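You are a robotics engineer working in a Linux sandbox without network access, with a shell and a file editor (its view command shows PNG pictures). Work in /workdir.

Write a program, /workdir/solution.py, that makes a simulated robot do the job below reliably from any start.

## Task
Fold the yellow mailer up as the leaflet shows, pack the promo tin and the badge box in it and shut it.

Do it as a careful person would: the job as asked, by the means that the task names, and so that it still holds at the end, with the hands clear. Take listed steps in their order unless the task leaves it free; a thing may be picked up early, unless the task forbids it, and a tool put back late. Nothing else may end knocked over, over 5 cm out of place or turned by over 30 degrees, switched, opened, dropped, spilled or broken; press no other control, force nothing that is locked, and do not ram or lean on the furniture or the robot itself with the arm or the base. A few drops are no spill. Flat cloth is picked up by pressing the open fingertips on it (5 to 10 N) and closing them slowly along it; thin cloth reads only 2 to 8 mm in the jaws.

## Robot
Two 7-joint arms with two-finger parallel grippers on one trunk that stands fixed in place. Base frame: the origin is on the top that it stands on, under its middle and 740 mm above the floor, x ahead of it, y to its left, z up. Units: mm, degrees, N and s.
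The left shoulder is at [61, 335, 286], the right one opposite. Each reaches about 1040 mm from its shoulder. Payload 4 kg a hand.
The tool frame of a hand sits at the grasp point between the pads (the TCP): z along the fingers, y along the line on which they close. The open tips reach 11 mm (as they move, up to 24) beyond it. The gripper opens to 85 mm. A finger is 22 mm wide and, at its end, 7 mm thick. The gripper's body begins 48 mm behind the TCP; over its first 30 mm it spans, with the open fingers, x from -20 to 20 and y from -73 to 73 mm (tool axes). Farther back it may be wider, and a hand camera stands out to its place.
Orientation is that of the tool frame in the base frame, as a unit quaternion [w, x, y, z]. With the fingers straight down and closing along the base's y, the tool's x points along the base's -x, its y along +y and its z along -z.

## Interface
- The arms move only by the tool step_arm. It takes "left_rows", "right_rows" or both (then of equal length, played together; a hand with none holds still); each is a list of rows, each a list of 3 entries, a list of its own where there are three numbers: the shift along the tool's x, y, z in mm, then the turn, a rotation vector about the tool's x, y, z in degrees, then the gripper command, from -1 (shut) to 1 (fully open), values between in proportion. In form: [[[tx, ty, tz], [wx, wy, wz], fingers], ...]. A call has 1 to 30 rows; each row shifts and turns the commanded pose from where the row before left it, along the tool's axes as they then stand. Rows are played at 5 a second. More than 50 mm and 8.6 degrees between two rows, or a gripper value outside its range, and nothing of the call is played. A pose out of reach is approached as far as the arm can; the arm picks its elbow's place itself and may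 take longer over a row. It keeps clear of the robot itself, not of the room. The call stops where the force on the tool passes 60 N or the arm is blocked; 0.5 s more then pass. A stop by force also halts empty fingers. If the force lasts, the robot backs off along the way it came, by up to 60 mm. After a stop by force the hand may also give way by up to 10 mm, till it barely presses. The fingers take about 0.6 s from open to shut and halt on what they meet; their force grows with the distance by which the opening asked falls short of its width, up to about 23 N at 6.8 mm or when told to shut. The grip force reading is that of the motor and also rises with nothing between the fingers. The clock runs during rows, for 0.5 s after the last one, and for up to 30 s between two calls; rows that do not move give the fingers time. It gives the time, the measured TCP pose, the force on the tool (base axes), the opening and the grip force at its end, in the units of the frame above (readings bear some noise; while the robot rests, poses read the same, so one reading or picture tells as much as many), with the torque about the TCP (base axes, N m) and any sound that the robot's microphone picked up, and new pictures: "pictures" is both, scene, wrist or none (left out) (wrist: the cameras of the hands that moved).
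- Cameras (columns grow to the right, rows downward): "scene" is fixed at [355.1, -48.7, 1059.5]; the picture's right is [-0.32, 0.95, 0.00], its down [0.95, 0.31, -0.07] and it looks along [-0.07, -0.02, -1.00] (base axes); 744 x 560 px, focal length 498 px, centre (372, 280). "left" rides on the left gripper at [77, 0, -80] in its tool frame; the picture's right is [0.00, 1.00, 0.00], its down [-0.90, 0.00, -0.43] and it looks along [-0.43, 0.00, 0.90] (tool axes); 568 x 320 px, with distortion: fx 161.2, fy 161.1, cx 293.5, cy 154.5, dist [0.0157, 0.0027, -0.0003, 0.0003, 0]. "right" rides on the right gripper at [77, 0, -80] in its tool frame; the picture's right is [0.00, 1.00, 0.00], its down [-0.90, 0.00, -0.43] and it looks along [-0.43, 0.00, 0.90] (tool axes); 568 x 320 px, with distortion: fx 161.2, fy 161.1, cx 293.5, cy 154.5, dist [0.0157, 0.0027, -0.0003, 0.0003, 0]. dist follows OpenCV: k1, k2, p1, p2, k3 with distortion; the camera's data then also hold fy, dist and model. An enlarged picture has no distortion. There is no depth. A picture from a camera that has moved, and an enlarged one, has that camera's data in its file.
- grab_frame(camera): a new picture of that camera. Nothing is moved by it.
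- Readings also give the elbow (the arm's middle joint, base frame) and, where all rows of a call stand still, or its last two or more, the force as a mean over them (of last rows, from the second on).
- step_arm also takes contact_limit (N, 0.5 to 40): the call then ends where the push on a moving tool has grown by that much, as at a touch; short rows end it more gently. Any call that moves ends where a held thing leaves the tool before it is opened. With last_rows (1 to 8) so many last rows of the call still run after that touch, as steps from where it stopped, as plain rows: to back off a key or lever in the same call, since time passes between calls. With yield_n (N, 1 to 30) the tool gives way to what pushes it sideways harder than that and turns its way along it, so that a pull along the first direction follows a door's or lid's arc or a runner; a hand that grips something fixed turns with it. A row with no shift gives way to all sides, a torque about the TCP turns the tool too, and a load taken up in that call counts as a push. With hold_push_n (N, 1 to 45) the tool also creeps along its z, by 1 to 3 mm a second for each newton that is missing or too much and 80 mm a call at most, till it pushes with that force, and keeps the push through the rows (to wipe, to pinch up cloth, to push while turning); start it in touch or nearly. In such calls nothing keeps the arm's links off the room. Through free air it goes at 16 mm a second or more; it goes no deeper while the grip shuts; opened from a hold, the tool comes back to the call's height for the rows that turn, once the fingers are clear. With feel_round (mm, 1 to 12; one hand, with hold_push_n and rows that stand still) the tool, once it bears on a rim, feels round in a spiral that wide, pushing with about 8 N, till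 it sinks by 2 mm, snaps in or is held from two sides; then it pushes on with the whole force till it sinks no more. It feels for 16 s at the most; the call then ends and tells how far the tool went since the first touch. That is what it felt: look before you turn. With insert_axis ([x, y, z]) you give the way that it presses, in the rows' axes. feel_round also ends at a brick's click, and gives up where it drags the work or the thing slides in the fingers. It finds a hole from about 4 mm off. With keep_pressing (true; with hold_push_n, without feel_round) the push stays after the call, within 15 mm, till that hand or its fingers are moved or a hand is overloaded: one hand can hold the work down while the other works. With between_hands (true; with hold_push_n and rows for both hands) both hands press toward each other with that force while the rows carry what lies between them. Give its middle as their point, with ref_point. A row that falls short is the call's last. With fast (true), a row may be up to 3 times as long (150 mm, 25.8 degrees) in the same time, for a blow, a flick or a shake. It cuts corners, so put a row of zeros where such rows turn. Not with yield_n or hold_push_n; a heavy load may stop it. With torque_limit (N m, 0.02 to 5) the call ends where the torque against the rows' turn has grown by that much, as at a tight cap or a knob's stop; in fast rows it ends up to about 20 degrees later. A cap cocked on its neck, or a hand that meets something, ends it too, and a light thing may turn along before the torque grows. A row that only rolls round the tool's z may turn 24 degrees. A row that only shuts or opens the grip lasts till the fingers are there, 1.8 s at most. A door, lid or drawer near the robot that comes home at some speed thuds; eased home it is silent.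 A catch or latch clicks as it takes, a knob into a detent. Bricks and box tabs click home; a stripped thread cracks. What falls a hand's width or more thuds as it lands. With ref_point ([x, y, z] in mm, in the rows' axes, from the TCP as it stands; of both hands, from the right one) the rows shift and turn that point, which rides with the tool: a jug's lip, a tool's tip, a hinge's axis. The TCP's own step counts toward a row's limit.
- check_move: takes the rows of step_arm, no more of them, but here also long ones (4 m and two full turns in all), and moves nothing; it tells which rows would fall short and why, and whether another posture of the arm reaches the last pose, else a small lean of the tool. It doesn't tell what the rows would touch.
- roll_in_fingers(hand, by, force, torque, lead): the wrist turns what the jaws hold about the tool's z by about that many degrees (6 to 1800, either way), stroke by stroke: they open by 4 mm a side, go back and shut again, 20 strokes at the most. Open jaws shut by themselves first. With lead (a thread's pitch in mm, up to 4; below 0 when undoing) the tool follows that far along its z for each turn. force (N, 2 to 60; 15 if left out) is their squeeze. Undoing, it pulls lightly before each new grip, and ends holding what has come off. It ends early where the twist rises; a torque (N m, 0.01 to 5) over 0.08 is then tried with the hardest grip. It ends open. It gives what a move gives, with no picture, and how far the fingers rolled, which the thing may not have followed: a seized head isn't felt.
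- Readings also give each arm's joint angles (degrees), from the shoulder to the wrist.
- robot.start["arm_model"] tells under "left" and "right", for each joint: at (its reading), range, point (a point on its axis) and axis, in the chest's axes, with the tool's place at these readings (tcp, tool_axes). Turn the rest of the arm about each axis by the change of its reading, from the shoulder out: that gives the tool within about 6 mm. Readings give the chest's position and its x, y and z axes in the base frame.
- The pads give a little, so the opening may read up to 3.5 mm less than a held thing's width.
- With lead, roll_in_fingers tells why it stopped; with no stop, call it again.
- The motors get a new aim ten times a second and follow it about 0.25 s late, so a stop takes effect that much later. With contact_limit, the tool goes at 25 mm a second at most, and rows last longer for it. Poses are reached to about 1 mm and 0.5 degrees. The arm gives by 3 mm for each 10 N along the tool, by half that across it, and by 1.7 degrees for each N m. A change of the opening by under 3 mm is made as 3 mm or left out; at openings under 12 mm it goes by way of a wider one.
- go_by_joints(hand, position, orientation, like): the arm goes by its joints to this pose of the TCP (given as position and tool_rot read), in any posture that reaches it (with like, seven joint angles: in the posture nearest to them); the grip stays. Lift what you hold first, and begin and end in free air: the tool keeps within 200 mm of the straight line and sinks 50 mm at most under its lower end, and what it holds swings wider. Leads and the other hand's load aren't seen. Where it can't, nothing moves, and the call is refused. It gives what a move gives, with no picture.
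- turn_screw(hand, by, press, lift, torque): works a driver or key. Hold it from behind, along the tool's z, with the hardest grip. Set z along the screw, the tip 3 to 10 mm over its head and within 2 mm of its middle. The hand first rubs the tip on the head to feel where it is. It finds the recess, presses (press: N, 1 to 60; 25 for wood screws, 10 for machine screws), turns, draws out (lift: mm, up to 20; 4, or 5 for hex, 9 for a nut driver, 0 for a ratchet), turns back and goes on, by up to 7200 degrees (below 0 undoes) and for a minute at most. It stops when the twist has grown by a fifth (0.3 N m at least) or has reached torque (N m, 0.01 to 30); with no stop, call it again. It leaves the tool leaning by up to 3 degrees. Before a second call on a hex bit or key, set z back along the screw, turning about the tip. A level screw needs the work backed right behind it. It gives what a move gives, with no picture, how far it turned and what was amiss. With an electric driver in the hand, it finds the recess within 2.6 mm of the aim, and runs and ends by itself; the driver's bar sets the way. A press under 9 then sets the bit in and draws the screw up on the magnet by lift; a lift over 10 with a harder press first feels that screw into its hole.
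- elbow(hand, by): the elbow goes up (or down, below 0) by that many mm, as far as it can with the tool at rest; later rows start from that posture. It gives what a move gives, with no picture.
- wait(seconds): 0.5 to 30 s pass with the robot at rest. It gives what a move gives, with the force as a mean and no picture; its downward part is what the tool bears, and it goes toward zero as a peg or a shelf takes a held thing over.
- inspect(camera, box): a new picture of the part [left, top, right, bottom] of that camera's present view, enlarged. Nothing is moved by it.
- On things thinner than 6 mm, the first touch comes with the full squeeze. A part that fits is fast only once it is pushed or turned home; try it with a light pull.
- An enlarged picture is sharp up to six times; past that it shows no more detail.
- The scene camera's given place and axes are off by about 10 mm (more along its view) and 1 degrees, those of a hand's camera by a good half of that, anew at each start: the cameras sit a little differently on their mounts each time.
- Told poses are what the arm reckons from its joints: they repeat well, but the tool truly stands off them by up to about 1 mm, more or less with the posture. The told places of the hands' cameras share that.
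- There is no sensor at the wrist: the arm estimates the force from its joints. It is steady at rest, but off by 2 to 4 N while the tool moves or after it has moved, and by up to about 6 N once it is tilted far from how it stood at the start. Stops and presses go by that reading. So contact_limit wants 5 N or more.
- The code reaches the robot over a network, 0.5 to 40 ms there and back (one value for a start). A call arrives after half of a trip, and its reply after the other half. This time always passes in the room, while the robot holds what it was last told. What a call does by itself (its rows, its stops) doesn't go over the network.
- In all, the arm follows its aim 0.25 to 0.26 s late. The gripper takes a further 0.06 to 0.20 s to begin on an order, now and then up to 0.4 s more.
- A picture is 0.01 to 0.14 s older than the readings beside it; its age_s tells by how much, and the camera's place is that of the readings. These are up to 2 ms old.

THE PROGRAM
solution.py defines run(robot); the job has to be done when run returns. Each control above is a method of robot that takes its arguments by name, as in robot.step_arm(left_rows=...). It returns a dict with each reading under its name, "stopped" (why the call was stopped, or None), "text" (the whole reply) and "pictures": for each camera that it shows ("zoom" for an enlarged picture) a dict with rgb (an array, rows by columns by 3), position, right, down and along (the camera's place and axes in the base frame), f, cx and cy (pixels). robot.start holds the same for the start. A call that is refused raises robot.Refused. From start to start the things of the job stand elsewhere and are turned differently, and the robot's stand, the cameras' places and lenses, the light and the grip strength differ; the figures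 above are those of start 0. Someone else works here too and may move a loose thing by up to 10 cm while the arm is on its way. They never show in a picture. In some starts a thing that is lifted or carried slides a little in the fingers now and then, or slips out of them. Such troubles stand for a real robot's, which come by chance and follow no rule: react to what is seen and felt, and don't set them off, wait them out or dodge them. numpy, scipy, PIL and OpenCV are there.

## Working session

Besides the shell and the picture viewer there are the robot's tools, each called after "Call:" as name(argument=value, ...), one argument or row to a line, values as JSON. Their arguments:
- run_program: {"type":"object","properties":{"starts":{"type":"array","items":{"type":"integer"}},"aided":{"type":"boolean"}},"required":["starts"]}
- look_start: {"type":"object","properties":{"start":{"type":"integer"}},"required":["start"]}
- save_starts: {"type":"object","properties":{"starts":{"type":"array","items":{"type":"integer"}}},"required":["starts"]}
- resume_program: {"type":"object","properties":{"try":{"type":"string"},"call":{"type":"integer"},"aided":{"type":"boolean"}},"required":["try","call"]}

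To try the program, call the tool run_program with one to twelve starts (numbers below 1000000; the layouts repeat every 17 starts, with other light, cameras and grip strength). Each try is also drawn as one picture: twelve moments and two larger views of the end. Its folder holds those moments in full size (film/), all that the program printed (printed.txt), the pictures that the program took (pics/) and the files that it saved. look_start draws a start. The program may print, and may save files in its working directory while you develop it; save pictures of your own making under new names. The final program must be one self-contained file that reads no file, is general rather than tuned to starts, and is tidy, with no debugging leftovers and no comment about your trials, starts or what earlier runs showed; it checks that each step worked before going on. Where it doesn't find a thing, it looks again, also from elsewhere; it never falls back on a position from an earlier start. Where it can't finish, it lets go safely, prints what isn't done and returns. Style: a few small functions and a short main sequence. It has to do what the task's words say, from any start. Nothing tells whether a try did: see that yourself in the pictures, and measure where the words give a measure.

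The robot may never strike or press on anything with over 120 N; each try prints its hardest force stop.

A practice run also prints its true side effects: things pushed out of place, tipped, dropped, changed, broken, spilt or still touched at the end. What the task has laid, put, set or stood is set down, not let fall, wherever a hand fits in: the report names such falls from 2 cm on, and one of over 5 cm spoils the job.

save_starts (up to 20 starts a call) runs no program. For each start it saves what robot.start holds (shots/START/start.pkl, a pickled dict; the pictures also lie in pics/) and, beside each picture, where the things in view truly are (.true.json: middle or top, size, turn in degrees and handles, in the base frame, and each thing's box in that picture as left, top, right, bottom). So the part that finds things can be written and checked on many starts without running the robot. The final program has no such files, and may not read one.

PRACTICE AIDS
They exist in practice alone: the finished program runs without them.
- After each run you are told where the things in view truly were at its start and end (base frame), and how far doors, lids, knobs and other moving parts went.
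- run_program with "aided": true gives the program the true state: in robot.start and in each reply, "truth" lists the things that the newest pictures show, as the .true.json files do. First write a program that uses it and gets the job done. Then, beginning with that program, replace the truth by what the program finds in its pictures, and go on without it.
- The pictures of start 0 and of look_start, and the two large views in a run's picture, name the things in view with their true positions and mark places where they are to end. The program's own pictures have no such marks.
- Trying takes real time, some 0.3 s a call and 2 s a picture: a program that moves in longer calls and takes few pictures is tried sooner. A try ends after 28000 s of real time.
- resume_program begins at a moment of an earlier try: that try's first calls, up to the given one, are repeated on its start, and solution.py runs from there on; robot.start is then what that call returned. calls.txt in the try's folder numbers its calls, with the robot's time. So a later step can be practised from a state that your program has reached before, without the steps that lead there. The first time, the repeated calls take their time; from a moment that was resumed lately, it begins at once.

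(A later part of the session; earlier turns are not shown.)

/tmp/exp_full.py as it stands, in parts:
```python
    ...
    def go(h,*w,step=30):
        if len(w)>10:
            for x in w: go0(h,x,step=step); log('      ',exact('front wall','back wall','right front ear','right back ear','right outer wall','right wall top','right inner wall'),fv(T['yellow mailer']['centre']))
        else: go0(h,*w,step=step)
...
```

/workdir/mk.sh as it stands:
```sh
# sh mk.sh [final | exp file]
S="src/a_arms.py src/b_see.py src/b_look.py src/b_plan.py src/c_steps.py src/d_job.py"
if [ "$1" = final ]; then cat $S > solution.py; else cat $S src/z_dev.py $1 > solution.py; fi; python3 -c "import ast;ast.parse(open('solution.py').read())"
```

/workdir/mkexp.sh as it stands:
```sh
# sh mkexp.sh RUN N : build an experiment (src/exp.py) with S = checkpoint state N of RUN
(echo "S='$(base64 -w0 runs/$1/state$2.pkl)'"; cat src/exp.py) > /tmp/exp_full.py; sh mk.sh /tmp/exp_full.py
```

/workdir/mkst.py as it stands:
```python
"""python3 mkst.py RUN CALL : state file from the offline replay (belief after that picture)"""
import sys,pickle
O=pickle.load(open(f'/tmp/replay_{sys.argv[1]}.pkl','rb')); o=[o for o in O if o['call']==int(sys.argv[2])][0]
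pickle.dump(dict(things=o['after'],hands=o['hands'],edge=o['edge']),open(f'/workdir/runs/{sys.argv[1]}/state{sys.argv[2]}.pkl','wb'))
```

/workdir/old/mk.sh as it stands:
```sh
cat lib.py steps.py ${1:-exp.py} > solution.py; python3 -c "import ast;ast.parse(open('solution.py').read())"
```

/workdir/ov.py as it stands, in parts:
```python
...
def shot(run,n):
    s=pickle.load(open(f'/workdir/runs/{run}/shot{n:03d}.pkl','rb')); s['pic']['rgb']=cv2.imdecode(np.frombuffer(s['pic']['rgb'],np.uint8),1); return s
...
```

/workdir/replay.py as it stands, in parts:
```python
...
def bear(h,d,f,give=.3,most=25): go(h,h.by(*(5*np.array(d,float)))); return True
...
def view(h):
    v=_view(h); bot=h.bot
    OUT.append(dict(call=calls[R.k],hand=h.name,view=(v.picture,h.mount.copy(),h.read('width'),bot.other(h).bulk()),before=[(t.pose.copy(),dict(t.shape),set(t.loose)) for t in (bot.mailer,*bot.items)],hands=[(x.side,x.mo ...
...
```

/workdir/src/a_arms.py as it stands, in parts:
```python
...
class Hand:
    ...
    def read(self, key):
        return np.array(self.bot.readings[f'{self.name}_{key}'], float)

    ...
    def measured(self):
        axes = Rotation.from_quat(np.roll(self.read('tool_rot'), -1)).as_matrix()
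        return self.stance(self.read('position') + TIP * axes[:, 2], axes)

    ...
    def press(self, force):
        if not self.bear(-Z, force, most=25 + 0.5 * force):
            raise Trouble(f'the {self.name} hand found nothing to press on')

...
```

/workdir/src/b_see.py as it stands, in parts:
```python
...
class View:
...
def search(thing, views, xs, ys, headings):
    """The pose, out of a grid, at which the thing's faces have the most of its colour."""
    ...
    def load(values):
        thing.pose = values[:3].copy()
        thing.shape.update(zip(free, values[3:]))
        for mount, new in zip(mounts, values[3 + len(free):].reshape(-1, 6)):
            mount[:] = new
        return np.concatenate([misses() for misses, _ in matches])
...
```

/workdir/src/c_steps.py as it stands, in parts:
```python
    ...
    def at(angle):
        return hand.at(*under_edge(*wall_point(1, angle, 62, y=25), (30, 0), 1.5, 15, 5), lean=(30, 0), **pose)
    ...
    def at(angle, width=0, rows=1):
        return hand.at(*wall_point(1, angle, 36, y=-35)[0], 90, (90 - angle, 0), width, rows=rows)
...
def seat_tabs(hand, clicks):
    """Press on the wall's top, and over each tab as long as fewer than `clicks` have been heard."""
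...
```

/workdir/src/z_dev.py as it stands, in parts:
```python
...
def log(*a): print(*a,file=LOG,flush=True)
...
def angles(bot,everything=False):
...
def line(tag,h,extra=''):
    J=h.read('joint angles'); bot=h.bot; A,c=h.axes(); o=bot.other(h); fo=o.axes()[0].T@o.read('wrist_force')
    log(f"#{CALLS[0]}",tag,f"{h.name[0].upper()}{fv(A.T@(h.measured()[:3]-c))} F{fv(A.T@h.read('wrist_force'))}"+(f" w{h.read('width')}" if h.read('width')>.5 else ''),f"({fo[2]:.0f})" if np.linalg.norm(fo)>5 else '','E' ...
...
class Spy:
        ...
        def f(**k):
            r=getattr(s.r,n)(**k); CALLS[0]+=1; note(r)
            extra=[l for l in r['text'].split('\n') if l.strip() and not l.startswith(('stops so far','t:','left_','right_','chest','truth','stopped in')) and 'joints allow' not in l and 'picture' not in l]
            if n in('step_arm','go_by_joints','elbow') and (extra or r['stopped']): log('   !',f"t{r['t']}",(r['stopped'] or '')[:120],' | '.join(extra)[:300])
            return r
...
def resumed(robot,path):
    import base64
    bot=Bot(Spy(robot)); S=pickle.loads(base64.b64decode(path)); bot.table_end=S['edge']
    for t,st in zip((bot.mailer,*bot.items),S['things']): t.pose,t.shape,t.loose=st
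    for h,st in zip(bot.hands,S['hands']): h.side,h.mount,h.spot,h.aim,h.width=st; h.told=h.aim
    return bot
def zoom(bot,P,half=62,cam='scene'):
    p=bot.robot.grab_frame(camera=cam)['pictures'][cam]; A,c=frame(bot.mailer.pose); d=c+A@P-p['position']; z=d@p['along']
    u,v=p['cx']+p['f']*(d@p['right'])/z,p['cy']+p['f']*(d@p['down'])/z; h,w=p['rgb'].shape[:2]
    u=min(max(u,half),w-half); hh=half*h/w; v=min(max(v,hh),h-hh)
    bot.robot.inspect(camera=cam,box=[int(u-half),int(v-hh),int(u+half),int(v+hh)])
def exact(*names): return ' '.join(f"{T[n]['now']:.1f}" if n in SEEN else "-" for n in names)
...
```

```bash
cd /workdir && cut -c1-240 runs/072_start113/log.txt; cat br.py
```

```text
true {'name': 'yellow mailer', 'centre': [291.0, -55.0, 2.0], 'size': [186.0, 118.0, 3.0], 'yaw': -88.0, 'tilt': 0, 'foot_top_z': [0.0, 3.0]}
#0 start L[-4.5 88.8 53.3] F[-2.3 1.1 0.8] w18.0  E[0.0 0.0 0.0 0.0 0.0 0.0] bw=84 fw=89 lbe=95 lfe=87 liw=26 low=48 riw=25 M[-3,-4,2|-1|0] M[-3,-4,2|-1|0] 
#0 start R[-21.6 219.3 199.6] F[1.3 -0.3 -1.3]  E[0.0 0.0 0.0 0.0 0.0 0.0]  M[-3,-4,2|-1|0] 
#1 crease_top+4 R[8.3 164.2 57.6] F[0.1 -1.0 -1.2]  E[-0.3 0.7 -0.2 0.3 0.3 0.2]  rbe=82 rfe=88 row=46 M[-3,-4,2|-1|0] 
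#2 crease_top+5 R[8.3 76.8 72.3] F[-1.4 2.9 6.9]  E[-0.3 0.2 3.7 0.2 -0.2 0.2]  rbe=90 rfe=90 riw=54 row=90 rwt=31 M[-3,-5,2|-0|0] 
#3 crease_top+6 R[9.2 75.7 75.9] F[1.3 -0.9 0.2]  E[-1.2 0.2 1.3 0.2 -0.1 -0.0]  riw=31 rwt=41 M[-3,-5,2|-0|0] 
#4 crease_top+7 R[9.0 179.8 89.8] F[-0.7 -1.3 0.1]  E[-1.0 0.0 0.1 0.2 -0.2 -0.0]  riw=26 row=48 rwt=32 M[-3,-5,2|-0|0] 
88.3 82.3 - - 48.0 32.5 26.3
#5 roll_side+4 R[8.3 207.8 62.5] F[-0.1 -1.4 1.0] w70.0  E[-1.0 0.3 -0.1 0.0 -0.1 -0.2]  M[-3,-5,2|-0|0] 
#7 roll_side+5 R[9.7 89.5 16.0] F[0.2 -1.0 1.3] w11.6  E[-1.7 0.4 0.0 0.1 0.1 -0.1]  lbe=91 lfe=84 riw=108 row=90 rwt=70 M[-2,0,2|-0|0] 
#8 roll_side+9 R[9.4 90.0 16.0] F[-0.0 1.6 0.8] w9.2  E[-1.4 -0.4 0.3 -0.0 0.0 -0.0]  M[-2,-1,2|-0|0] 
#12 roll_side+10 R[8.7 89.8 5.2] F[-0.6 1.9 22.0] w9.2  E[-0.0 2.0 8.6 0.1 -0.4 -0.3] bear False rwt=73 M[-2,-1,2|-0|0] 
#13 roll_side+11 R[10.6 89.5 5.0] F[-0.0 1.4 -0.5] w9.6  E[-2.0 0.2 -0.2 -0.2 -0.1 0.0]  M[-2,-1,2|-1|0] 
#14 roll_side+12 R[10.1 73.3 92.5] F[0.1 -1.3 0.4] w50.4  E[-2.3 0.6 0.8 0.3 0.1 -0.3]  M[-2,-1,2|-0|0] 
- - 89.5 89.5 89.8 71.7 107.4
#15 seat_tabs+3 R[9.0 87.7 72.0] F[1.6 -1.2 1.0]  E[-3.0 1.1 0.3 0.4 0.3 -0.2]  M[-2,-1,2|-0|0] 
   ! t410.5  heard: click, click
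#19 seat_tabs+4 R[8.2 86.8 65.5] F[1.6 0.0 35.8]  E[-1.5 3.7 13.2 0.4 0.1 -0.5] bear True riw=91 rwt=90 M[-2,-1,2|-0|0] 
- - 90.0 90.0 90.4 89.7 90.7
import sys,glob,re,pickle
for d in sorted(sum((glob.glob(f'runs/{r}_*') for r in sys.argv[1:]),[])):
    L=open(d+'/log.txt').read().split('\n')
    for i,l in enumerate(L):
        if l.startswith('==') and 'brace_walls' in L[i-1]:
            n=int(re.search(r'shot(\d+)',l)[1]); s=pickle.load(open(f'{d}/shot{n:03d}.pkl','rb')); T=s['truth']
            k=i-1
            while 'bear' not in L[k]: k-=1
            z=lambda l:re.search(r'[LR]\[(.*?)\]',l)[1]
            print(d,{n:(T[n]['now'],n in s['seen']) [0] for n in('back wall','front wall','left back ear','left outer wall') if n in T},'press',z(L[k]),'end',z(L[i-1]),i-k, re.findall(r'[bf]w\d+',l))
```

```bash
cd /workdir && cat > src/exp.py <<'E'
def run(robot):
    bot=resumed(robot,S); L,R=bot.hands; VERBOSE.append(1)
    for h in bot.hands: h.aim=h.told=h.measured()
    log('true',T['yellow mailer']); line('start',L,angles(bot,True)); line('start',R)
    for t in T.values(): log(t)
    R.view(); L.view(); zoom(bot,np.array([0,80,40]))
    for t in T.values(): log(t['name'],t.get('now'))
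E
sh mkexp.sh 070_start113 169
```

```text
(no output)
```

Call:
resume_program(
  try="070_start113",
  call=179,
  aided=true,
)

```text
start 113: the program ran to its end; ended at 401 s after 4 calls; force stops 0; side effects: mailer left front ear is still touched; mailer left back ear is still touched; mailer right side is still touched; mailer right inner is still touched; picture: runs/073_start113/film.png
truly, at the start (base frame, mm): yellow mailer middle [212.0, -87.0, 2.0], turned 120.0 degrees; promo tin middle [250.0, 265.0, 10.0], turned 152.0 degrees; yellow mailer inside top [209.0, -89.0, 3.0], turned 120.0 degrees; badge box middle [204.0, -335.0, 10.0], turned -37.0 degrees; yellow mailer front wall middle [291.0, -42.0, 2.0], turned to 0.0 degrees (shut 90.0, open 0.0); yellow mailer left inner wall middle [309.0, -255.0, 2.0], turned to 0.0 degrees (shut 90.0, open 0.0); yellow mailer left front ear middle [348.0, -143.0, 2.0], turned to -0.0 degrees (shut 90.0, open 0.0); yellow mailer right front ear middle [232.0, 58.0, 2.0], turned to -0.0 degrees (shut 90.0, open 0.0); yellow mailer left wall top middle [292.0, -226.0, 2.0], turned to 0.0 degrees (shut 90.0, open 0.0)
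truly, at the end (base frame, mm): yellow mailer middle [291.0, -58.0, 2.0], turned -87.0 degrees; promo tin middle [250.0, 265.0, 10.0], turned 152.0 degrees; yellow mailer inside top [295.0, -58.0, 3.0], turned -87.0 degrees; badge box middle [204.0, -335.0, 10.0], turned -37.0 degrees; yellow mailer right inner wall middle [295.0, -145.0, 36.0], turned to 109.0 degrees (shut 90.0, open 0.0); yellow mailer right outer wall middle [295.0, -151.0, 33.0], turned to 90.0 degrees (shut 90.0, open 0.0); yellow mailer right front ear middle [261.0, -150.0, 32.0], turned to 89.6 degrees (shut 90.0, open 0.0); yellow mailer right wall top middle [295.0, -148.0, 66.0], turned to 71.1 degrees (shut 90.0, open 0.0); yellow mailer left front ear middle [252.0, 32.0, 32.0], turned to 84.7 degrees (shut 90.0, open 0.0); yellow mailer left wall top middle [284.0, 82.0, 49.0], turned to 1.2 degrees (shut 90.0, open 0.0); yellow mailer left back ear middle [323.0, 33.0, 35.0], turned to 91.7 degrees (shut 90.0, open 0.0); yellow mailer left outer wall middle [285.0, 58.0, 24.0], turned to 44.9 degrees (shut 90.0, open 0.0); yellow mailer left inner wall middle [283.0, 94.0, 80.0], turned to 25.8 degrees (shut 90.0, open 0.0); yellow mailer left lid wing middle [361.0, 51.0, 122.0], turned to -1.4 degrees (shut 90.0, open 0.0); yellow mailer front wall middle [231.0, -61.0, 33.0], turned to 88.4 degrees (shut 90.0, open 0.0); yellow mailer back wall middle [353.0, -55.0, 33.0], turned to 82.8 degrees (shut 90.0, open 0.0)
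truly, parts that move: yellow mailer front wall turns from 90 (shut) to 0 (open) degrees: 0 at the start, 0 to 88.6 on the way, 88.4 at the end; yellow mailer left inner wall turns from 90 (shut) to 0 (open) degrees: 0 at the start, 0 to 25.9 on the way, 25.8 at the end; yellow mailer left front ear turns from 90 (shut) to 0 (open) degrees: -0 at the start, -0 to 88.8 on the way, 84.7 at the end; yellow mailer right front ear turns from 90 (shut) to 0 (open) degrees: -0 at the start, -0 to 90.1 on the way, 89.6 at the end; yellow mailer left wall top turns from 90 (shut) to 0 (open) degrees: 0 at the start, 0 to 1.3 on the way, 1.2 at the end; yellow mailer left back ear turns from 90 (shut) to 0 (open) degrees: 94.9 at the start, 91.7 to 96 on the way, 91.7 at the end; yellow mailer left outer wall turns from 90 (shut) to 0 (open) degrees: 47.5 at the start, 44.9 to 47.5 on the way, 44.9 at the end; yellow mailer left lid wing turns from 90 (shut) to 0 (open) degrees: -1.5 at the start, -1.5 to -1.4 on the way, -1.4 at the end
```

```bash
cd /workdir && cut -c1-200 runs/073_start113/log.txt | head -5; ls runs/073_start113/pics; python3 - <<'E'
import glob,cv2,numpy as np
P=sorted(glob.glob('/workdir/runs/073_start113/pics/*.png'))[-4:]
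ims=[cv2.resize(cv2.imread(p),(744,480)) for p in P]
cv2.imwrite('/workdir/pics/m.png',np.vstack([np.hstack(ims[:2]),np.hstack(ims[2:])]))
E
python3 br.py 058 061 062 065 071 | cut -c1-220
```

```text
true {'name': 'yellow mailer', 'centre': [291.0, -58.0, 2.0], 'size': [186.0, 118.0, 3.0], 'yaw': -87.0, 'tilt': 0, 'foot_top_z': [0.0, 3.0]}
#0 start L[-3.3 88.0 53.4] F[-1.8 -1.7 3.0] w17.6 (31) E[0.0 0.0 0.0 0.0 0.0 0.0] fw=88 lbe=92 lfe=85 liw=26 low=45 rbe=90 rfe=90 riw=109 row=90 rwt=71 M[-3,-1,2|-0|0] M[-3,-1,2|-0|0] 
#0 start R[8.8 89.8 14.8] F[1.4 0.8 30.6] w9.2  E[0.0 0.0 0.0 0.0 0.0 0.0]  M[-3,-1,2|-0|0] 
{'name': 'yellow mailer', 'centre': [291.0, -58.0, 2.0], 'size': [186.0, 118.0, 3.0], 'yaw': -87.0, 'tilt': 0, 'foot_top_z': [0.0, 3.0]}
{'name': 'promo tin', 'centre': [250.0, 265.0, 10.0], 'size': [46.0, 96.0, 19.0], 'yaw': 152.0, 'tilt': 0, 'foot_top_z': [0.0, 19.0]}
217_right.json
217_right.png
218_left.json
218_left.png
219_scene.json
219_scene.png
220_zoom.json
220_zoom.png
runs/058_start20 {'back wall': 89.8, 'front wall': 90.2, 'left back ear': 80.4, 'left outer wall': 15.2} press -5.5 88.1 47.1 end -4.4 91.0 47.8 16 ['bw88', 'fw93']
runs/058_start24 {'back wall': 90.4, 'front wall': 90.5, 'left back ear': 87.3, 'left outer wall': 46.2} press -4.0 90.0 47.9 end -2.9 91.5 48.0 16 ['bw89', 'fw93']
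runs/058_start29 {'back wall': 90.2, 'front wall': 90.0, 'left back ear': 86.9, 'left outer wall': 47.6} press -3.1 87.9 50.0 end -3.1 90.3 50.2 15 ['bw88', 'fw93']
runs/058_start31 {'back wall': 90.4, 'front wall': 90.2, 'left back ear': 87.4, 'left outer wall': 45.3} press -6.6 88.0 49.8 end -6.2 91.1 49.2 14 ['bw89', 'fw93']
runs/058_start33 {'back wall': 85.2, 'front wall': 88.3, 'left back ear': 89.2, 'left outer wall': 49.2} press -2.9 88.4 49.3 end -0.5 89.8 50.8 15 ['bw82', 'fw93']
runs/058_start47 {'back wall': 85.2, 'front wall': 89.1, 'left back ear': 89.3, 'left outer wall': 48.9} press -1.8 88.0 49.1 end -0.6 89.8 50.4 16 ['bw84', 'fw89']
runs/061_start19 {'back wall': 90.3, 'front wall': 89.6, 'left back ear': 93.2, 'left outer wall': 50.0} press -3.5 85.6 49.5 end -1.2 87.2 50.0 10 ['bw87', 'fw91']
runs/061_start27 {'back wall': 87.6, 'front wall': 88.1, 'left back ear': 93.7, 'left outer wall': 49.1} press -0.5 85.6 48.3 end 0.8 87.0 50.5 12 ['bw86', 'fw88']
runs/061_start37 {'back wall': 90.0, 'front wall': 89.2, 'left back ear': 95.1, 'left outer wall': 49.1} press -2.9 85.4 49.3 end -1.5 87.1 50.7 11 ['bw88', 'fw92']
runs/061_start40 {'back wall': 89.8, 'front wall': 89.1, 'left back ear': 88.0, 'left outer wall': 49.2} press -3.5 86.8 49.7 end -1.5 87.9 50.8 10 ['bw88', 'fw90']
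runs/061_start44 {'back wall': 88.9, 'front wall': 89.6, 'left back ear': 91.8, 'left outer wall': 46.8} press -5.5 86.4 47.2 end -2.9 87.4 48.2 10 ['bw87', 'fw93']
runs/062_start27 {'back wall': 89.8, 'front wall': 89.2, 'left back ear': 92.0, 'left outer wall': 48.0} press -2.1 85.4 50.0 end -0.6 87.1 51.3 10 ['bw88', 'fw92']
runs/062_start37 {'back wall': 90.3, 'front wall': 89.3, 'left back ear': 94.7, 'left outer wall': 48.9} press -4.7 88.4 49.5 end -1.1 89.9 48.5 11 ['bw88', 'fw92']
runs/062_start51 {'back wall': 85.4, 'front wall': 87.7, 'left back ear': 92.9, 'left outer wall': 46.2} press -1.7 88.7 49.6 end 1.5 90.6 51.5 14 ['bw82', 'fw89']
runs/062_start52 {'back wall': 85.8, 'front wall': 87.1, 'left back ear': 93.5, 'left outer wall': 48.9} press -1.0 87.4 47.8 end 1.0 89.1 50.4 12 ['bw83', 'fw90']
runs/062_start59 {'back wall': 87.7, 'front wall': 88.5, 'left back ear': 95.7, 'left outer wall': 49.6} press -1.5 86.3 49.2 end 0.5 86.9 50.7 12 ['bw86', 'fw92']
runs/062_start60 {'back wall': 90.2, 'front wall': 89.5, 'left back ear': 95.0, 'left outer wall': 48.3} press -4.0 85.6 47.8 end -0.7 86.6 48.9 11 ['bw89', 'fw92']
runs/062_start66 {'back wall': 90.3, 'front wall': 89.1, 'left back ear': 92.9, 'left outer wall': 47.2} press -4.5 87.7 49.4 end -1.3 89.3 49.8 10 ['bw87', 'fw93']
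runs/065_start51 {'back wall': 85.5, 'front wall': 87.8, 'left back ear': 94.4, 'left outer wall': 48.9} press -4.2 87.9 50.7 end -1.8 89.2 52.8 13 ['bw82', 'fw89']
runs/065_start53 {'back wall': 90.9, 'front wall': 89.6, 'left back ear': 95.4, 'left outer wall': 48.2} press -2.7 85.9 48.2 end -0.8 86.8 48.9 10 ['bw88', 'fw91']
runs/065_start57 {'back wall': 87.2, 'front wall': 88.0, 'left back ear': 94.4, 'left outer wall': 47.4} press -2.3 86.3 47.6 end -1.1 87.9 49.8 11 ['bw84', 'fw92']
runs/065_start62 {'back wall': 90.7, 'front wall': 89.8, 'left back ear': 90.1, 'left outer wall': 48.8} press -3.1 86.1 50.0 end -1.0 88.1 50.8 11 ['bw86', 'fw95']
runs/065_start66 {'back wall': 90.6, 'front wall': 89.4, 'left back ear': 89.8, 'left outer wall': 45.4} press -2.3 87.2 49.3 end 0.3 88.3 50.0 10 ['bw88', 'fw93']
runs/071_start106 {'back wall': 89.7, 'front wall': 89.2, 'left back ear': 92.6, 'left outer wall': 49.0} press -3.2 86.5 48.7 end -1.4 88.0 50.7 11 ['bw89', 'fw92']
runs/071_start113 {'back wall': 89.5, 'front wall': 89.0, 'left back ear': 90.1, 'left outer wall': 47.2} press -3.9 87.0 49.3 end -0.7 88.9 51.9 12 ['bw85', 'fw92']
```

View /workdir/pics/m.png

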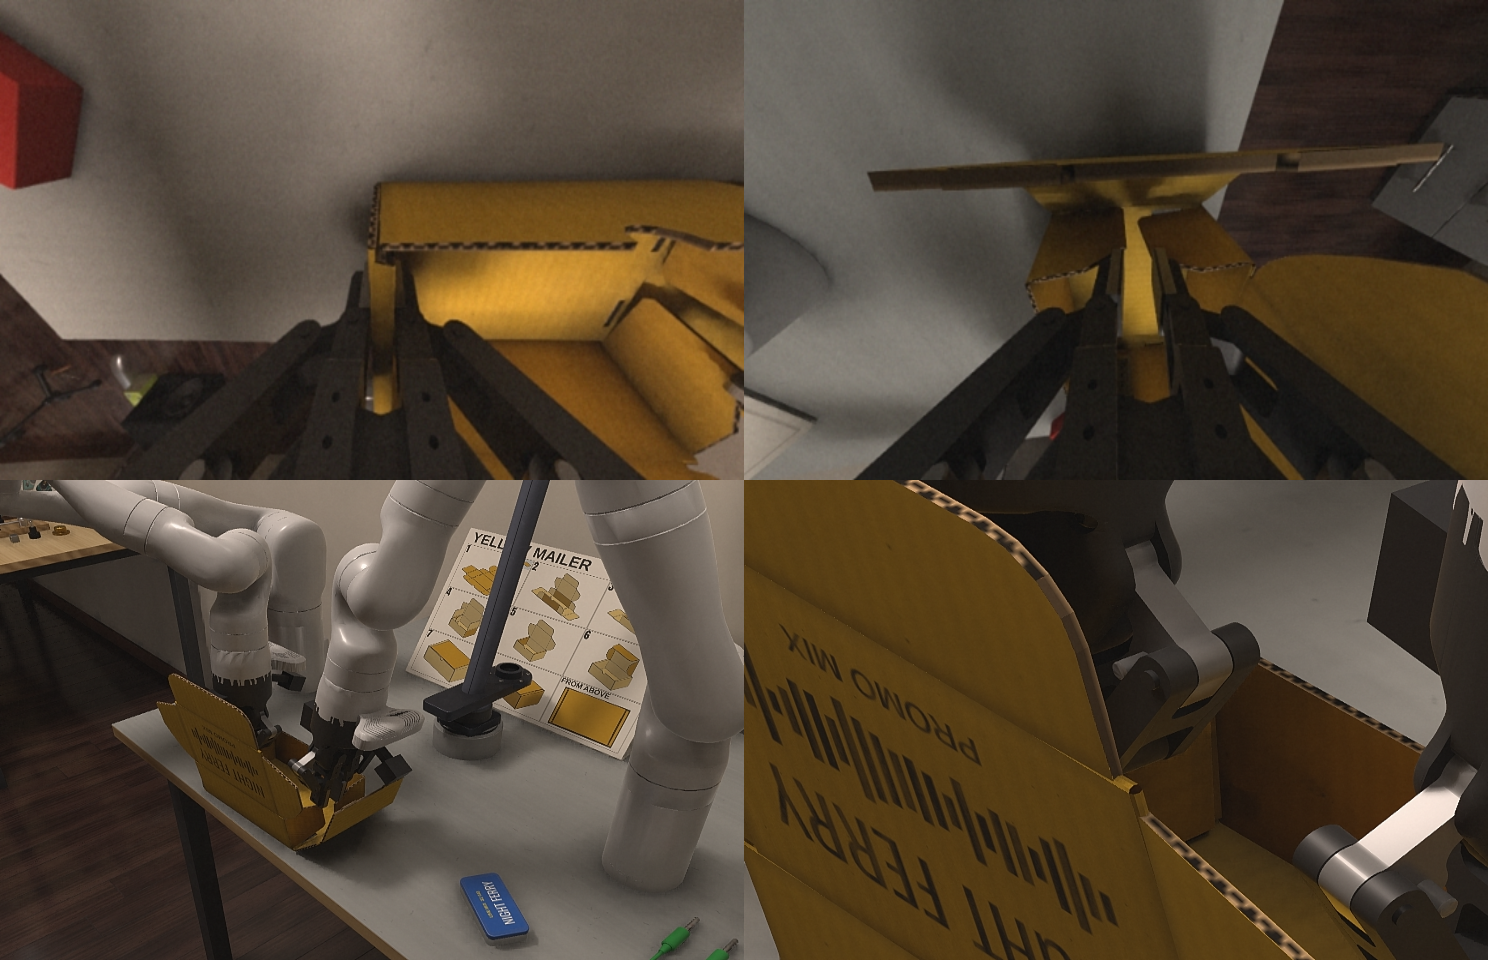

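```bash
cd /workdir && python3 - <<'E'
import glob,re,pickle
for d in sorted(sum((glob.glob(f'runs/{r}_*') for r in('058','061','062','065','071')),[])):
    L=open(d+'/log.txt').read().split('\n'); bw=None
    for i,l in enumerate(L):
        if l.startswith('==') and 'brace_walls' in L[i-1]:
            n=int(re.search(r'shot(\d+)',l)[1]); T=pickle.load(open(f'{d}/shot{n:03d}.pkl','rb'))['truth']; bw=(T['back wall']['now'],T['front wall']['now'])
    o=[]
    for i,l in enumerate(L):
        if re.match(r'#\d+ roll_side\+\d+ .*bear',l):
            o.append('|| '+re.search(r'[LR]\[(.*?)\]',l)[1].split()[2]+' F'+re.search(r'F\[(.*?)\]',l)[1].split()[2]+' '+l.split('bear')[1].split('M[')[0].strip()+(' CLICK%d'%L[i-1].count('click') if 'click' in L[i-1] else ''))
        if 'seat_tabs+4' in l: o.append('s'+('C%d'%L[i-1].count('click') if 'click' in L[i-1] else ''))
    print(d[5:],bw,' '.join(o))
E
cat > src/exp.py <<'E'
def run(robot):
    bot=resumed(robot,S); L,R=bot.hands; VERBOSE.append(1)
    for h in bot.hands: h.aim=h.told=h.measured()
    ex=lambda:log('     ',exact('front wall','back wall','right front ear','right back ear','right outer wall','right wall top','right inner wall'))
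    R.width=0
    line('start',L,angles(bot,True)); line('start',R); ex()
    L.press(10); ex()
    R.bear(-Z, 32, most=19); ex()
    hand=R
    hand.go((hand.measured(), 0, 3))
    hand.go(hand.at(8, 89.7, 14, 0, (3, 0), 18, rows=4), *[hand.at(8, 99, z, 0, (3, 0), 50, -1, 4) for z in (25, 95)]); ex()
    seat_tabs(R,2); ex()
E
sh mkexp.sh 070_start113 169
```

```text
058_start20 (89.8, 90.2) s s s s s s
058_start24 (90.4, 90.5) s
058_start27 None 
058_start29 (90.2, 90.0) s s
058_start31 (90.4, 90.2) s s
058_start33 (85.2, 88.3) s s
058_start47 (85.2, 89.1) s s
061_start19 (90.3, 89.6) || 5.1 F26.6 False riw=98 rwt=82 CLICK2 s || 8.7 F33.8 False liw=95 lwt=86 CLICK2 s
061_start27 (87.6, 88.1) || 16.4 F38.6 True riw=104 rwt=76 sC2
061_start37 (90.0, 89.2) || 16.0 F34.1 True riw=100 rwt=80 CLICK2 s || 15.0 F37.1 True liw=101 lwt=80 CLICK2 s
061_start40 (89.8, 89.1) || 16.6 F32.6 True sC2 || 8.2 F34.2 False liw=92 lwt=88 CLICK2 s
061_start44 (88.9, 89.6) || 13.3 F37.8 True riw=104 rwt=77 sC2 || 15.4 F40.2 True liw=100 lwt=81 CLICK2 s
062_start27 (89.8, 89.2) || 15.5 F37.1 True s || 13.8 F38.7 True liw=96 lwt=84 CLICK2 s
062_start37 (90.3, 89.3) || 16.6 F36.3 True sC2 || 13.9 F35.4 True liw=100 lwt=81 CLICK2 s
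062_start51 (85.4, 87.7) || 12.0 F38.3 True low=43 riw=99 rwt=82 CLICK2 s || 5.9 F29.6 False liw=95 lwt=86 CLICK2 s
062_start52 (85.8, 87.1) || 15.6 F35.0 True CLICK2 s || 15.7 F38.2 True liw=98 lwt=82 CLICK2 s
062_start59 (87.7, 88.5) || 17.0 F37.1 True riw=103 rwt=77 sC2 || 10.3 F34.9 False liw=98 lwt=82 CLICK2 s
062_start60 (90.2, 89.5) || 8.5 F33.3 False riw=97 rwt=84 CLICK2 s || 13.8 F33.6 True lwt=80 CLICK2 s
062_start62 None 
062_start66 (90.3, 89.1) || 15.5 F32.8 True riw=102 rwt=79 sC2 || 15.3 F30.4 True lwt=73 sC2
065_start51 (85.5, 87.8) || 15.2 F37.3 True riw=98 rwt=82 CLICK2 s || 10.3 F31.8 False liw=93 lwt=87 CLICK2 s
065_start53 (90.9, 89.6) || 8.6 F33.4 False riw=97 rwt=84 CLICK2 s || 13.1 F37.6 True liw=100 lwt=80 CLICK2 s
065_start57 (87.2, 88.0) || 14.0 F31.4 True low=40 CLICK2 s || 15.9 F43.4 True liw=97 lwt=83 CLICK2 s
065_start62 (90.7, 89.8) || 8.4 F33.2 False riw=94 rwt=86 CLICK2 s || 15.9 F35.9 True liw=100 lwt=80 CLICK2 s
065_start66 (90.6, 89.4) || 15.2 F32.4 True CLICK2 s || 7.7 F27.6 False liw=98 lwt=83 CLICK2 s
071_start106 (89.7, 89.2) || 9.1 F33.0 False riw=96 rwt=84 CLICK2 s || 13.2 F37.4 True liw=98 lwt=82 CLICK2 s
071_start113 (89.5, 89.0) || 4.5 F23.5 False riw=99 rwt=81 CLICK2 s || 10.1 F29.5 False liw=97 lwt=84 CLICK2 s
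```

Call:
resume_program(
  try="070_start113",
  call=177,
  aided=true,
)

```text
start 113: the program ran to its end; ended at 415 s after 14 calls; force stops 0; side effects: mailer left front ear is still touched; mailer left back ear is still touched; mailer right roll is still touched; picture: runs/074_start113/film.png
truly, at the start (base frame, mm): yellow mailer middle [212.0, -87.0, 2.0], turned 120.0 degrees; promo tin middle [250.0, 265.0, 10.0], turned 152.0 degrees; yellow mailer inside top [209.0, -89.0, 3.0], turned 120.0 degrees; badge box middle [204.0, -335.0, 10.0], turned -37.0 degrees; yellow mailer front wall middle [291.0, -42.0, 2.0], turned to 0.0 degrees (shut 90.0, open 0.0); yellow mailer left inner wall middle [309.0, -255.0, 2.0], turned to 0.0 degrees (shut 90.0, open 0.0); yellow mailer left front ear middle [348.0, -143.0, 2.0], turned to -0.0 degrees (shut 90.0, open 0.0); yellow mailer right front ear middle [232.0, 58.0, 2.0], turned to -0.0 degrees (shut 90.0, open 0.0); yellow mailer left wall top middle [292.0, -226.0, 2.0], turned to 0.0 degrees (shut 90.0, open 0.0)
truly, at the end (base frame, mm): yellow mailer middle [290.0, -58.0, 2.0], turned -87.0 degrees; promo tin middle [250.0, 265.0, 10.0], turned 152.0 degrees; yellow mailer inside top [294.0, -58.0, 3.0], turned -87.0 degrees; badge box middle [204.0, -335.0, 10.0], turned -37.0 degrees; yellow mailer right wall top middle [295.0, -147.0, 64.0], turned to 94.0 degrees (shut 90.0, open 0.0); yellow mailer left front ear middle [254.0, 32.0, 31.0], turned to 86.1 degrees (shut 90.0, open 0.0); yellow mailer left back ear middle [320.0, 32.0, 33.0], turned to 92.5 degrees (shut 90.0, open 0.0); yellow mailer right inner wall middle [294.0, -144.0, 33.0],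 turned to 86.4 degrees (shut 90.0, open 0.0); yellow mailer right outer wall middle [295.0, -151.0, 33.0], turned to 90.4 degrees (shut 90.0, open 0.0); yellow mailer left outer wall middle [285.0, 61.0, 20.0], turned to 34.8 degrees (shut 90.0, open 0.0); yellow mailer right front ear middle [262.0, -149.0, 31.0], turned to 90.0 degrees (shut 90.0, open 0.0); yellow mailer left wall top middle [284.0, 90.0, 40.0], turned to 1.2 degrees (shut 90.0, open 0.0); yellow mailer right back ear middle [329.0, -146.0, 33.0], turned to 90.0 degrees (shut 90.0, open 0.0); yellow mailer left inner wall middle [283.0, 107.0, 69.0], turned to 25.8 degrees (shut 90.0, open 0.0); yellow mailer right lid wing middle [361.0, -160.0, 122.0], turned to -0.4 degrees (shut 90.0, open 0.0); yellow mailer left lid wing middle [352.0, 50.0, 122.0], turned to -1.4 degrees (shut 90.0, open 0.0)
truly, parts that move: yellow mailer front wall turns from 90 (shut) to 0 (open) degrees: 0 at the start, 0 to 90.3 on the way, 90.3 at the end; yellow mailer left inner wall turns from 90 (shut) to 0 (open) degrees: 0 at the start, 0 to 25.9 on the way, 25.8 at the end; yellow mailer left front ear turns from 90 (shut) to 0 (open) degrees: -0 at the start, -0 to 88.8 on the way, 86.1 at the end; yellow mailer right front ear turns from 90 (shut) to 0 (open) degrees: -0 at the start, -0 to 90.1 on the way, 90 at the end; yellow mailer left wall top turns from 90 (shut) to 0 (open) degrees: 0 at the start, 0 to 1.3 on the way, 1.2 at the end; yellow mailer left back ear turns from 90 (shut) to 0 (open) degrees: 94.9 at the start, 91.8 to 96 on the way, 92.5 at the end; yellow mailer left outer wall turns from 90 (shut) to 0 (open) degrees: 47.5 at the start, 34.8 to 47.5 on the way, 34.8 at the end; yellow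 mailer left lid wing turns from 90 (shut) to 0 (open) degrees: -1.5 at the start, -1.5 to -1.4 on the way, -1.4 at the end
```

```bash
cd /workdir && cut -c1-220 runs/074_start113/log.txt
```

```text
#0 start L[-3.4 88.0 53.4] F[-1.8 -1.6 3.2] w17.6  E[0.0 0.0 0.0 0.0 0.0 0.0] fw=88 lbe=92 lfe=85 liw=26 low=45 rbe=90 rfe=90 riw=110 row=90 rwt=70 M[-2,-1,2|-0|0] M[-2,-1,2|-0|0] 
#0 start R[8.9 89.9 15.2] F[-1.0 -2.0 1.0] w9.2  E[0.0 0.0 0.0 0.0 0.0 0.0]  M[-2,-1,2|-0|0] 
      88.4 - 89.6 89.6 90.0 69.5 110.5
#5 run+6 L[-2.2 87.5 51.5] F[-0.0 -1.4 14.1] w18.4  E[0.5 -1.7 4.4 0.0 -0.2 0.3] bear True low=38 M[-3,-1,2|-0|0] 
      89.9 - 89.6 89.6 90.0 69.6 110.5
#8 run+7 R[8.5 89.7 14.3] F[0.5 -0.3 31.7] w9.2 (12) E[1.3 2.5 11.6 0.0 -0.6 -0.0] bear True low=35 riw=106 rwt=74 M[-3,-1,2|-0|0] 
      90.3 - 89.6 89.5 89.9 73.8 106.4
#9 run+9 R[8.8 89.6 14.3] F[-2.3 0.1 1.2] w9.2 (11) E[-0.3 0.1 0.0 0.0 0.0 0.0]  M[-2,-1,2|-0|0] 
#10 run+10 R[8.3 73.4 92.2] F[0.9 0.2 0.5] w50.4 (11) E[-0.5 0.6 0.5 -0.3 -0.1 0.2]  M[-2,-1,2|-0|0] 
      - - 89.6 89.5 89.8 73.6 105.5
#11 seat_tabs+3 R[7.2 89.0 71.7] F[1.0 -1.2 -1.0] (11) E[-1.2 -0.1 0.1 -0.3 -0.1 0.3]  M[-2,-1,2|-0|0] 
   ! t413.5  heard: click, click
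#14 seat_tabs+4 R[6.4 86.6 65.1] F[1.5 0.9 31.5] (10) E[0.5 3.6 12.5 -0.2 -0.1 -0.1] bear True riw=86 rwt=94 M[-2,-1,2|-0|0] 
      - - 90.0 90.0 90.4 94.0 86.4
```

```bash
cd /workdir && python3 replay.py 069_start106 24 | cut -c1-200; python3 mkst.py 069_start106 24; cat > src/exp.py <<'E'
def run(robot):
    bot=resumed(robot,S); L,R=bot.hands; VERBOSE.append(1)
    for h in bot.hands: h.aim=h.told=h.measured()
    log(robot.start['stopped']); log(robot.start['text'][:900])
    log('true',T['yellow mailer']); line('start',L,angles(bot,True)); line('start',R)
E
sh mkexp.sh 069_start106 24; grep -h "fold_front_wall\|hold+" runs/071_start106/log.txt | head -9 | cut -c1-170
```

```text
#15 mailer q0.57 [ 285.3 -118.8   27.5]  
#15 mailer q0.95 [ 285.4 -117.6   27.2]  ('mounts', [[-0.58, -4.87, 2.95, 0.45, -0.41, 0.22], [0.5, -2.01, 0.18, 0.06, -0.37, 0.36]])
#15 promo tin q0.34 [135.1 173.  117.6]  
#15 promo tin q0.93 [145.  206.   26.8]  
#15 badge box q0.87 [ 228.7 -387.1   51. ]  
#24 mailer q0.99 [ 285.5 -117.6   27.3]  
edge 415
#18 hold+7 L[-29.5 15.4 6.2] F[0.3 0.1 0.3]     
#22 hold+8 L[-29.4 14.9 2.9] F[2.3 4.3 39.2]   bear True  
#24 fold_front_wall+3 R[111.8 23.2 4.9] F[0.2 0.3 0.5] w30.1 (39)    
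#29 fold_front_wall+3 R[113.5 23.4 1.8] F[-0.4 -0.2 4.8] w30.1 (39)  bear True  
#37 fold_front_wall+3 R[99.4 26.9 2.8] F[17.3 1.6 4.2] w32.3 (36)  bear True M[-4,-1,2|-1|0] 
#38 fold_front_wall+4 R[86.8 26.9 38.4] F[14.2 2.4 5.2] w32.0 (36)   fw=36 M[-5,-2,2|-1|0] 
#39 fold_front_wall+5 R[117.7 23.6 11.0] F[0.2 -0.6 2.5] w30.1 (36)   fw=12 M[-5,-2,2|-1|0] 
#40 fold_front_wall+9 R[21.6 23.9 56.9] F[5.9 -3.5 0.8] w30.4 (36)   fw=111 M[-5,-2,2|-1|0] 
#41 fold_front_wall+10 R[74.7 24.2 45.1] F[-1.0 2.0 2.9] w30.1 (36)   fw=55 M[-5,-2,2|-1|0] 
```

Call:
resume_program(
  try="069_start106",
  call=34,
  aided=true,
)

```text
start 106: the program ran to its end; ended at 85 s after 0 calls; force stops 1, the hardest at 60 N; side effects: mailer is still touched; picture: runs/075_start106/film.png
truly, at the start (base frame, mm): yellow mailer middle [285.0, -117.0, 2.0], turned 117.0 degrees; promo tin middle [145.0, 207.0, 10.0], turned -63.0 degrees; yellow mailer inside top [281.0, -119.0, 3.0], turned 117.0 degrees; badge box middle [228.0, -387.0, 10.0], turned -40.0 degrees; yellow mailer right front ear middle [311.0, 27.0, 2.0], turned to -0.0 degrees (shut 90.0, open 0.0); yellow mailer front wall middle [365.0, -76.0, 2.0], turned to 0.0 degrees (shut 90.0, open 0.0); yellow mailer right outer wall middle [228.0, -6.0, 2.0], turned to -0.0 degrees (shut 90.0, open 0.0); yellow mailer right wall top middle [212.0, 25.0, 2.0], turned to 0.0 degrees (shut 90.0, open 0.0); yellow mailer left front ear middle [417.0, -180.0, 2.0], turned to -0.0 degrees (shut 90.0, open 0.0); yellow mailer right inner wall middle [197.0, 56.0, 2.0], turned to 0.0 degrees (shut 90.0, open 0.0); yellow mailer right back ear middle [153.0, -54.0, 2.0], turned to 0.0 degrees (shut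 90.0, open 0.0); yellow mailer left outer wall middle [342.0, -229.0, 2.0], turned to -0.0 degrees (shut 90.0, open 0.0); yellow mailer back wall middle [204.0, -159.0, 2.0], turned to -0.0 degrees (shut 90.0, open 0.0); yellow mailer left inner wall middle [373.0, -290.0, 2.0], turned to 0.0 degrees (shut 90.0, open 0.0); yellow mailer left wall top middle [358.0, -260.0, 2.0], turned to 0.0 degrees (shut 90.0, open 0.0); yellow mailer left back ear middle [258.0, -261.0, 2.0], turned to 0.0 degrees (shut 90.0, open 0.0)
truly, at the end (base frame, mm): yellow mailer middle [281.0, -119.0, 2.0], turned 116.0 degrees; promo tin middle [145.0, 207.0, 10.0], turned -63.0 degrees; yellow mailer inside top [278.0, -121.0, 3.0], turned 116.0 degrees; badge box middle [228.0, -387.0, 10.0], turned -40.0 degrees; yellow mailer front wall middle [362.0, -79.0, 2.0], turned to 0.0 degrees (shut 90.0, open 0.0); yellow mailer back wall middle [200.0, -159.0, 2.0], turned to 0.1 degrees (shut 90.0, open 0.0); yellow mailer left front ear middle [413.0, -183.0, 2.0], turned to 0.0 degrees (shut 90.0, open 0.0); yellow mailer right outer wall middle [226.0, -7.0, 2.0], turned to 0.3 degrees (shut 90.0, open 0.0); yellow mailer right back ear middle [150.0, -55.0, 2.0], turned to 0.1 degrees (shut 90.0, open 0.0); yellow mailer right front ear middle [309.0, 25.0, 2.0], turned to 0.0 degrees (shut 90.0, open 0.0); yellow mailer right wall top middle [210.0, 24.0, 2.0], turned to -0.0 degrees (shut 90.0, open 0.0); yellow mailer left outer wall middle [337.0, -231.0, 2.0], turned to 0.2 degrees (shut 90.0, open 0.0); yellow mailer left back ear middle [253.0, -263.0, 2.0], turned to 0.3 degrees (shut 90.0, open 0.0); yellow mailer lid middle [121.0, -199.0, 2.0], turned to -0.1 degrees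 (shut 90.0, open 0.0); yellow mailer left wall top middle [353.0, -262.0, 2.0], turned to -0.0 degrees (shut 90.0, open 0.0); yellow mailer right lid wing middle [73.0, -105.0, 2.0], turned to 0.0 degrees (shut 90.0, open 0.0)
truly, parts that move: yellow mailer right front ear turns from 90 (shut) to 0 (open) degrees: -0 at the start, -0 to -0 on the way, 0 at the end; yellow mailer front wall turns from 90 (shut) to 0 (open) degrees: 0 at the start, 0 to 0 on the way, 0 at the end; yellow mailer right outer wall turns from 90 (shut) to 0 (open) degrees: -0 at the start, -0 to 0.3 on the way, 0.3 at the end; yellow mailer right wall top turns from 90 (shut) to 0 (open) degrees: 0 at the start, 0 to 0 on the way, -0 at the end; yellow mailer left front ear turns from 90 (shut) to 0 (open) degrees: -0 at the start, -0 to -0 on the way, 0 at the end; yellow mailer right inner wall turns from 90 (shut) to 0 (open) degrees: 0 at the start, 0 to 0 on the way, -0 at the end; yellow mailer right back ear turns from 90 (shut) to 0 (open) degrees: 0 at the start, 0 to 0.1 on the way, 0.1 at the end; yellow mailer left outer wall turns from 90 (shut) to 0 (open) degrees: -0 at the start, -0 to 0.2 on the way, 0.2 at the end
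```

```bash
cd /workdir && cut -c1-420 runs/075_start106/log.txt | head -24; python3 - <<'E'
import glob,re
for d in sorted(sum((glob.glob(f'/workdir/runs/{r}_*') for r in('058','061','062','065','071')),[])):
    L=open(d+'/log.txt').read().split('\n')
    i=[k for k,l in enumerate(L) if 'fold_front_wall+4' in l]
    if not i: continue
    i=i[0]; f=lambda l:' '.join(re.search(r'[LR]\[.*?\] F\[.*?\]',l)[0].split())
    print(d[14:],'|',f(L[i-2]),'|',f(L[i-1]),re.findall(r'\(\d+\)',L[i-1]),'|',re.findall(r'F\[.*?\]|\(\d+\)|fw=\d+',L[i]),sum('fold_front_wall+4' in l for l in L))
E
```

```text
stopped in row 2 (left hand): the force on the tool passed its limit at 60 N (the readings are from after the stop); the commanded pose is now the measured one
t: 85.3
left_position: [249.0, -115.8, 27.4]
left_tool_rot: [0.014, -0.147, 0.988, -0.051]
left_wrist_force: [0.7, 1.4, 0.4]
left_moment: [-0.12, -0.02, 0.05]
left_width: 0.0
left_finger_force: 26.6
left_joint angles: [45.2, 47.6, -33.8, 104.3, 45.2, 35.6, 56.9]
left_elbow: [281.7, 115.9, 572.1]
right_position: [390.5, -91.3, 25.5]
right_tool_rot: [0.047, 0.852, -0.52, -0.03]
right_wrist_force: [-0.4, 0.3, 2.7]
right_moment: [-0.07, -0.18, 0.06]
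right_width: 30.1
right_finger_force: 0.0
right_joint angles: [31.1, 41.7, -5.7, 107.1, 4.5, 37.8, -102.0]
right_elbow: [302.0, -191.1, 600.9]
right joints allow a turn about the tool's z of: [100.0, -330.0]
chest position: [-0.1, -0.0, 286.1]
chest axes: [[1.0, 0.0, 0.0], [0.0, 1.0, 0.0], [0.0, 0.0, 1.0]]
stops so far: 1, the hardest at 60 N
stopped in row 2 (left hand): the force on the tool passed its limit at 60 N (the readings are from after
true {'name': 'yellow mailer', 'centre': [281.0, -119.0, 2.0], 'size': [186.0, 118.0, 3.0], 'yaw': 116.0, 'tilt': 0, 'foot_top_z': [0.0, 3.0]}
058_start20 | R[114.3 24.2 2.1] F[1.8 -4.2 3.8] | R[102.1 28.0 3.7] F[17.0 -2.4 0.3] ['(40)'] | ['F[18.3 -1.0 5.1]', '(40)', 'fw=38'] 1
058_start24 | L[114.0 27.0 1.9] F[-0.6 -0.6 5.3] | L[105.1 28.0 2.4] F[16.3 -0.3 -0.5] ['(42)'] | ['F[14.6 2.4 5.4]', '(42)', 'fw=40'] 1
058_start27 | L[114.9 26.6 1.7] F[-0.1 0.3 5.0] | L[105.4 27.7 2.3] F[17.0 -0.5 0.2] ['(45)'] | ['F[13.3 2.2 6.1]', '(45)', 'fw=40'] 1
058_start29 | R[112.7 24.4 1.9] F[-1.0 0.6 4.1] | R[102.3 27.6 2.9] F[16.4 1.5 -1.0] ['(38)'] | ['F[14.4 1.5 5.3]', '(38)', 'fw=38'] 1
058_start31 | R[114.0 26.0 2.0] F[-0.9 0.2 5.3] | R[100.7 27.6 2.3] F[16.0 1.5 0.3] ['(38)'] | ['F[15.2 2.7 7.6]', '(38)', 'fw=36'] 1
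058_start33 | R[114.9 24.6 3.6] F[1.3 0.1 6.3] | R[102.2 26.9 5.0] F[17.7 2.0 0.3] ['(42)'] | ['F[15.9 1.6 7.2]', '(42)', 'fw=37'] 1
058_start47 | L[112.9 24.9 1.9] F[-1.7 -1.8 1.9] | L[100.5 28.5 3.3] F[15.1 -0.0 1.1] ['(40)'] | ['F[14.4 1.2 6.0]', '(40)', 'fw=39'] 1
061_start19 | L[113.1 25.1 1.9] F[-0.1 1.0 3.1] | L[103.6 25.5 2.1] F[16.8 1.3 1.7] ['(40)'] | ['F[14.3 2.6 5.1]', '(40)', 'fw=40'] 1
061_start27 | L[114.7 27.1 2.0] F[-0.9 0.1 4.8] | L[104.5 28.4 2.6] F[16.6 0.7 0.9] ['(45)'] | ['F[14.5 1.4 7.2]', '(45)', 'fw=39'] 1
061_start37 | R[113.5 25.6 2.6] F[-0.3 0.4 5.7] | R[100.4 27.4 2.2] F[16.2 0.8 1.1] ['(42)'] | ['F[16.3 4.3 6.9]', '(42)', 'fw=36'] 1
061_start40 | L[114.4 24.3 2.3] F[0.3 0.3 2.8] | L[101.5 26.4 3.6] F[16.9 2.0 -0.4] ['(40)'] | ['F[13.5 3.9 7.3]', '(40)', 'fw=38'] 1
061_start44 | L[114.9 26.5 2.9] F[0.3 -1.7 6.1] | L[102.1 29.5 4.2] F[17.1 -0.3 1.0] ['(40)'] | ['F[16.6 1.7 5.7]', '(40)', 'fw=38'] 1
062_start27 | L[114.9 27.2 1.9] F[-0.1 0.2 6.3] | L[105.1 27.5 1.8] F[16.7 0.4 3.2] ['(45)'] | ['F[14.3 2.6 5.6]', '(45)', 'fw=38'] 1
062_start37 | R[113.2 25.7 2.5] F[0.4 0.5 4.7] | R[102.1 26.5 2.3] F[18.1 2.2 1.1] ['(39)'] | ['F[16.5 5.1 6.9]', '(39)', 'fw=38'] 1
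062_start51 | L[111.4 25.8 2.2] F[-1.1 -1.0 5.2] | L[103.2 28.1 2.9] F[15.8 -1.9 -0.2] ['(41)'] | ['F[13.1 0.3 4.3]', '(41)', 'fw=40'] 1
062_start52 | L[111.4 25.0 2.7] F[0.4 0.4 5.3] | L[104.3 26.2 3.3] F[17.3 0.1 0.1] ['(45)'] | ['F[14.8 2.9 6.9]', '(45)', 'fw=41'] 1
062_start59 | R[113.1 24.8 -0.1] F[-1.4 -0.6 4.8] | R[104.1 26.1 1.7] F[15.3 0.7 1.7] ['(40)'] | ['F[12.7 0.5 5.4]', '(40)', 'fw=37'] 1Traceback (most recent call last):
  File "<stdin>", line 7, in <module>
  File "<stdin>", line 6, in <lambda>
TypeError: 'NoneType' object is not subscriptable
```

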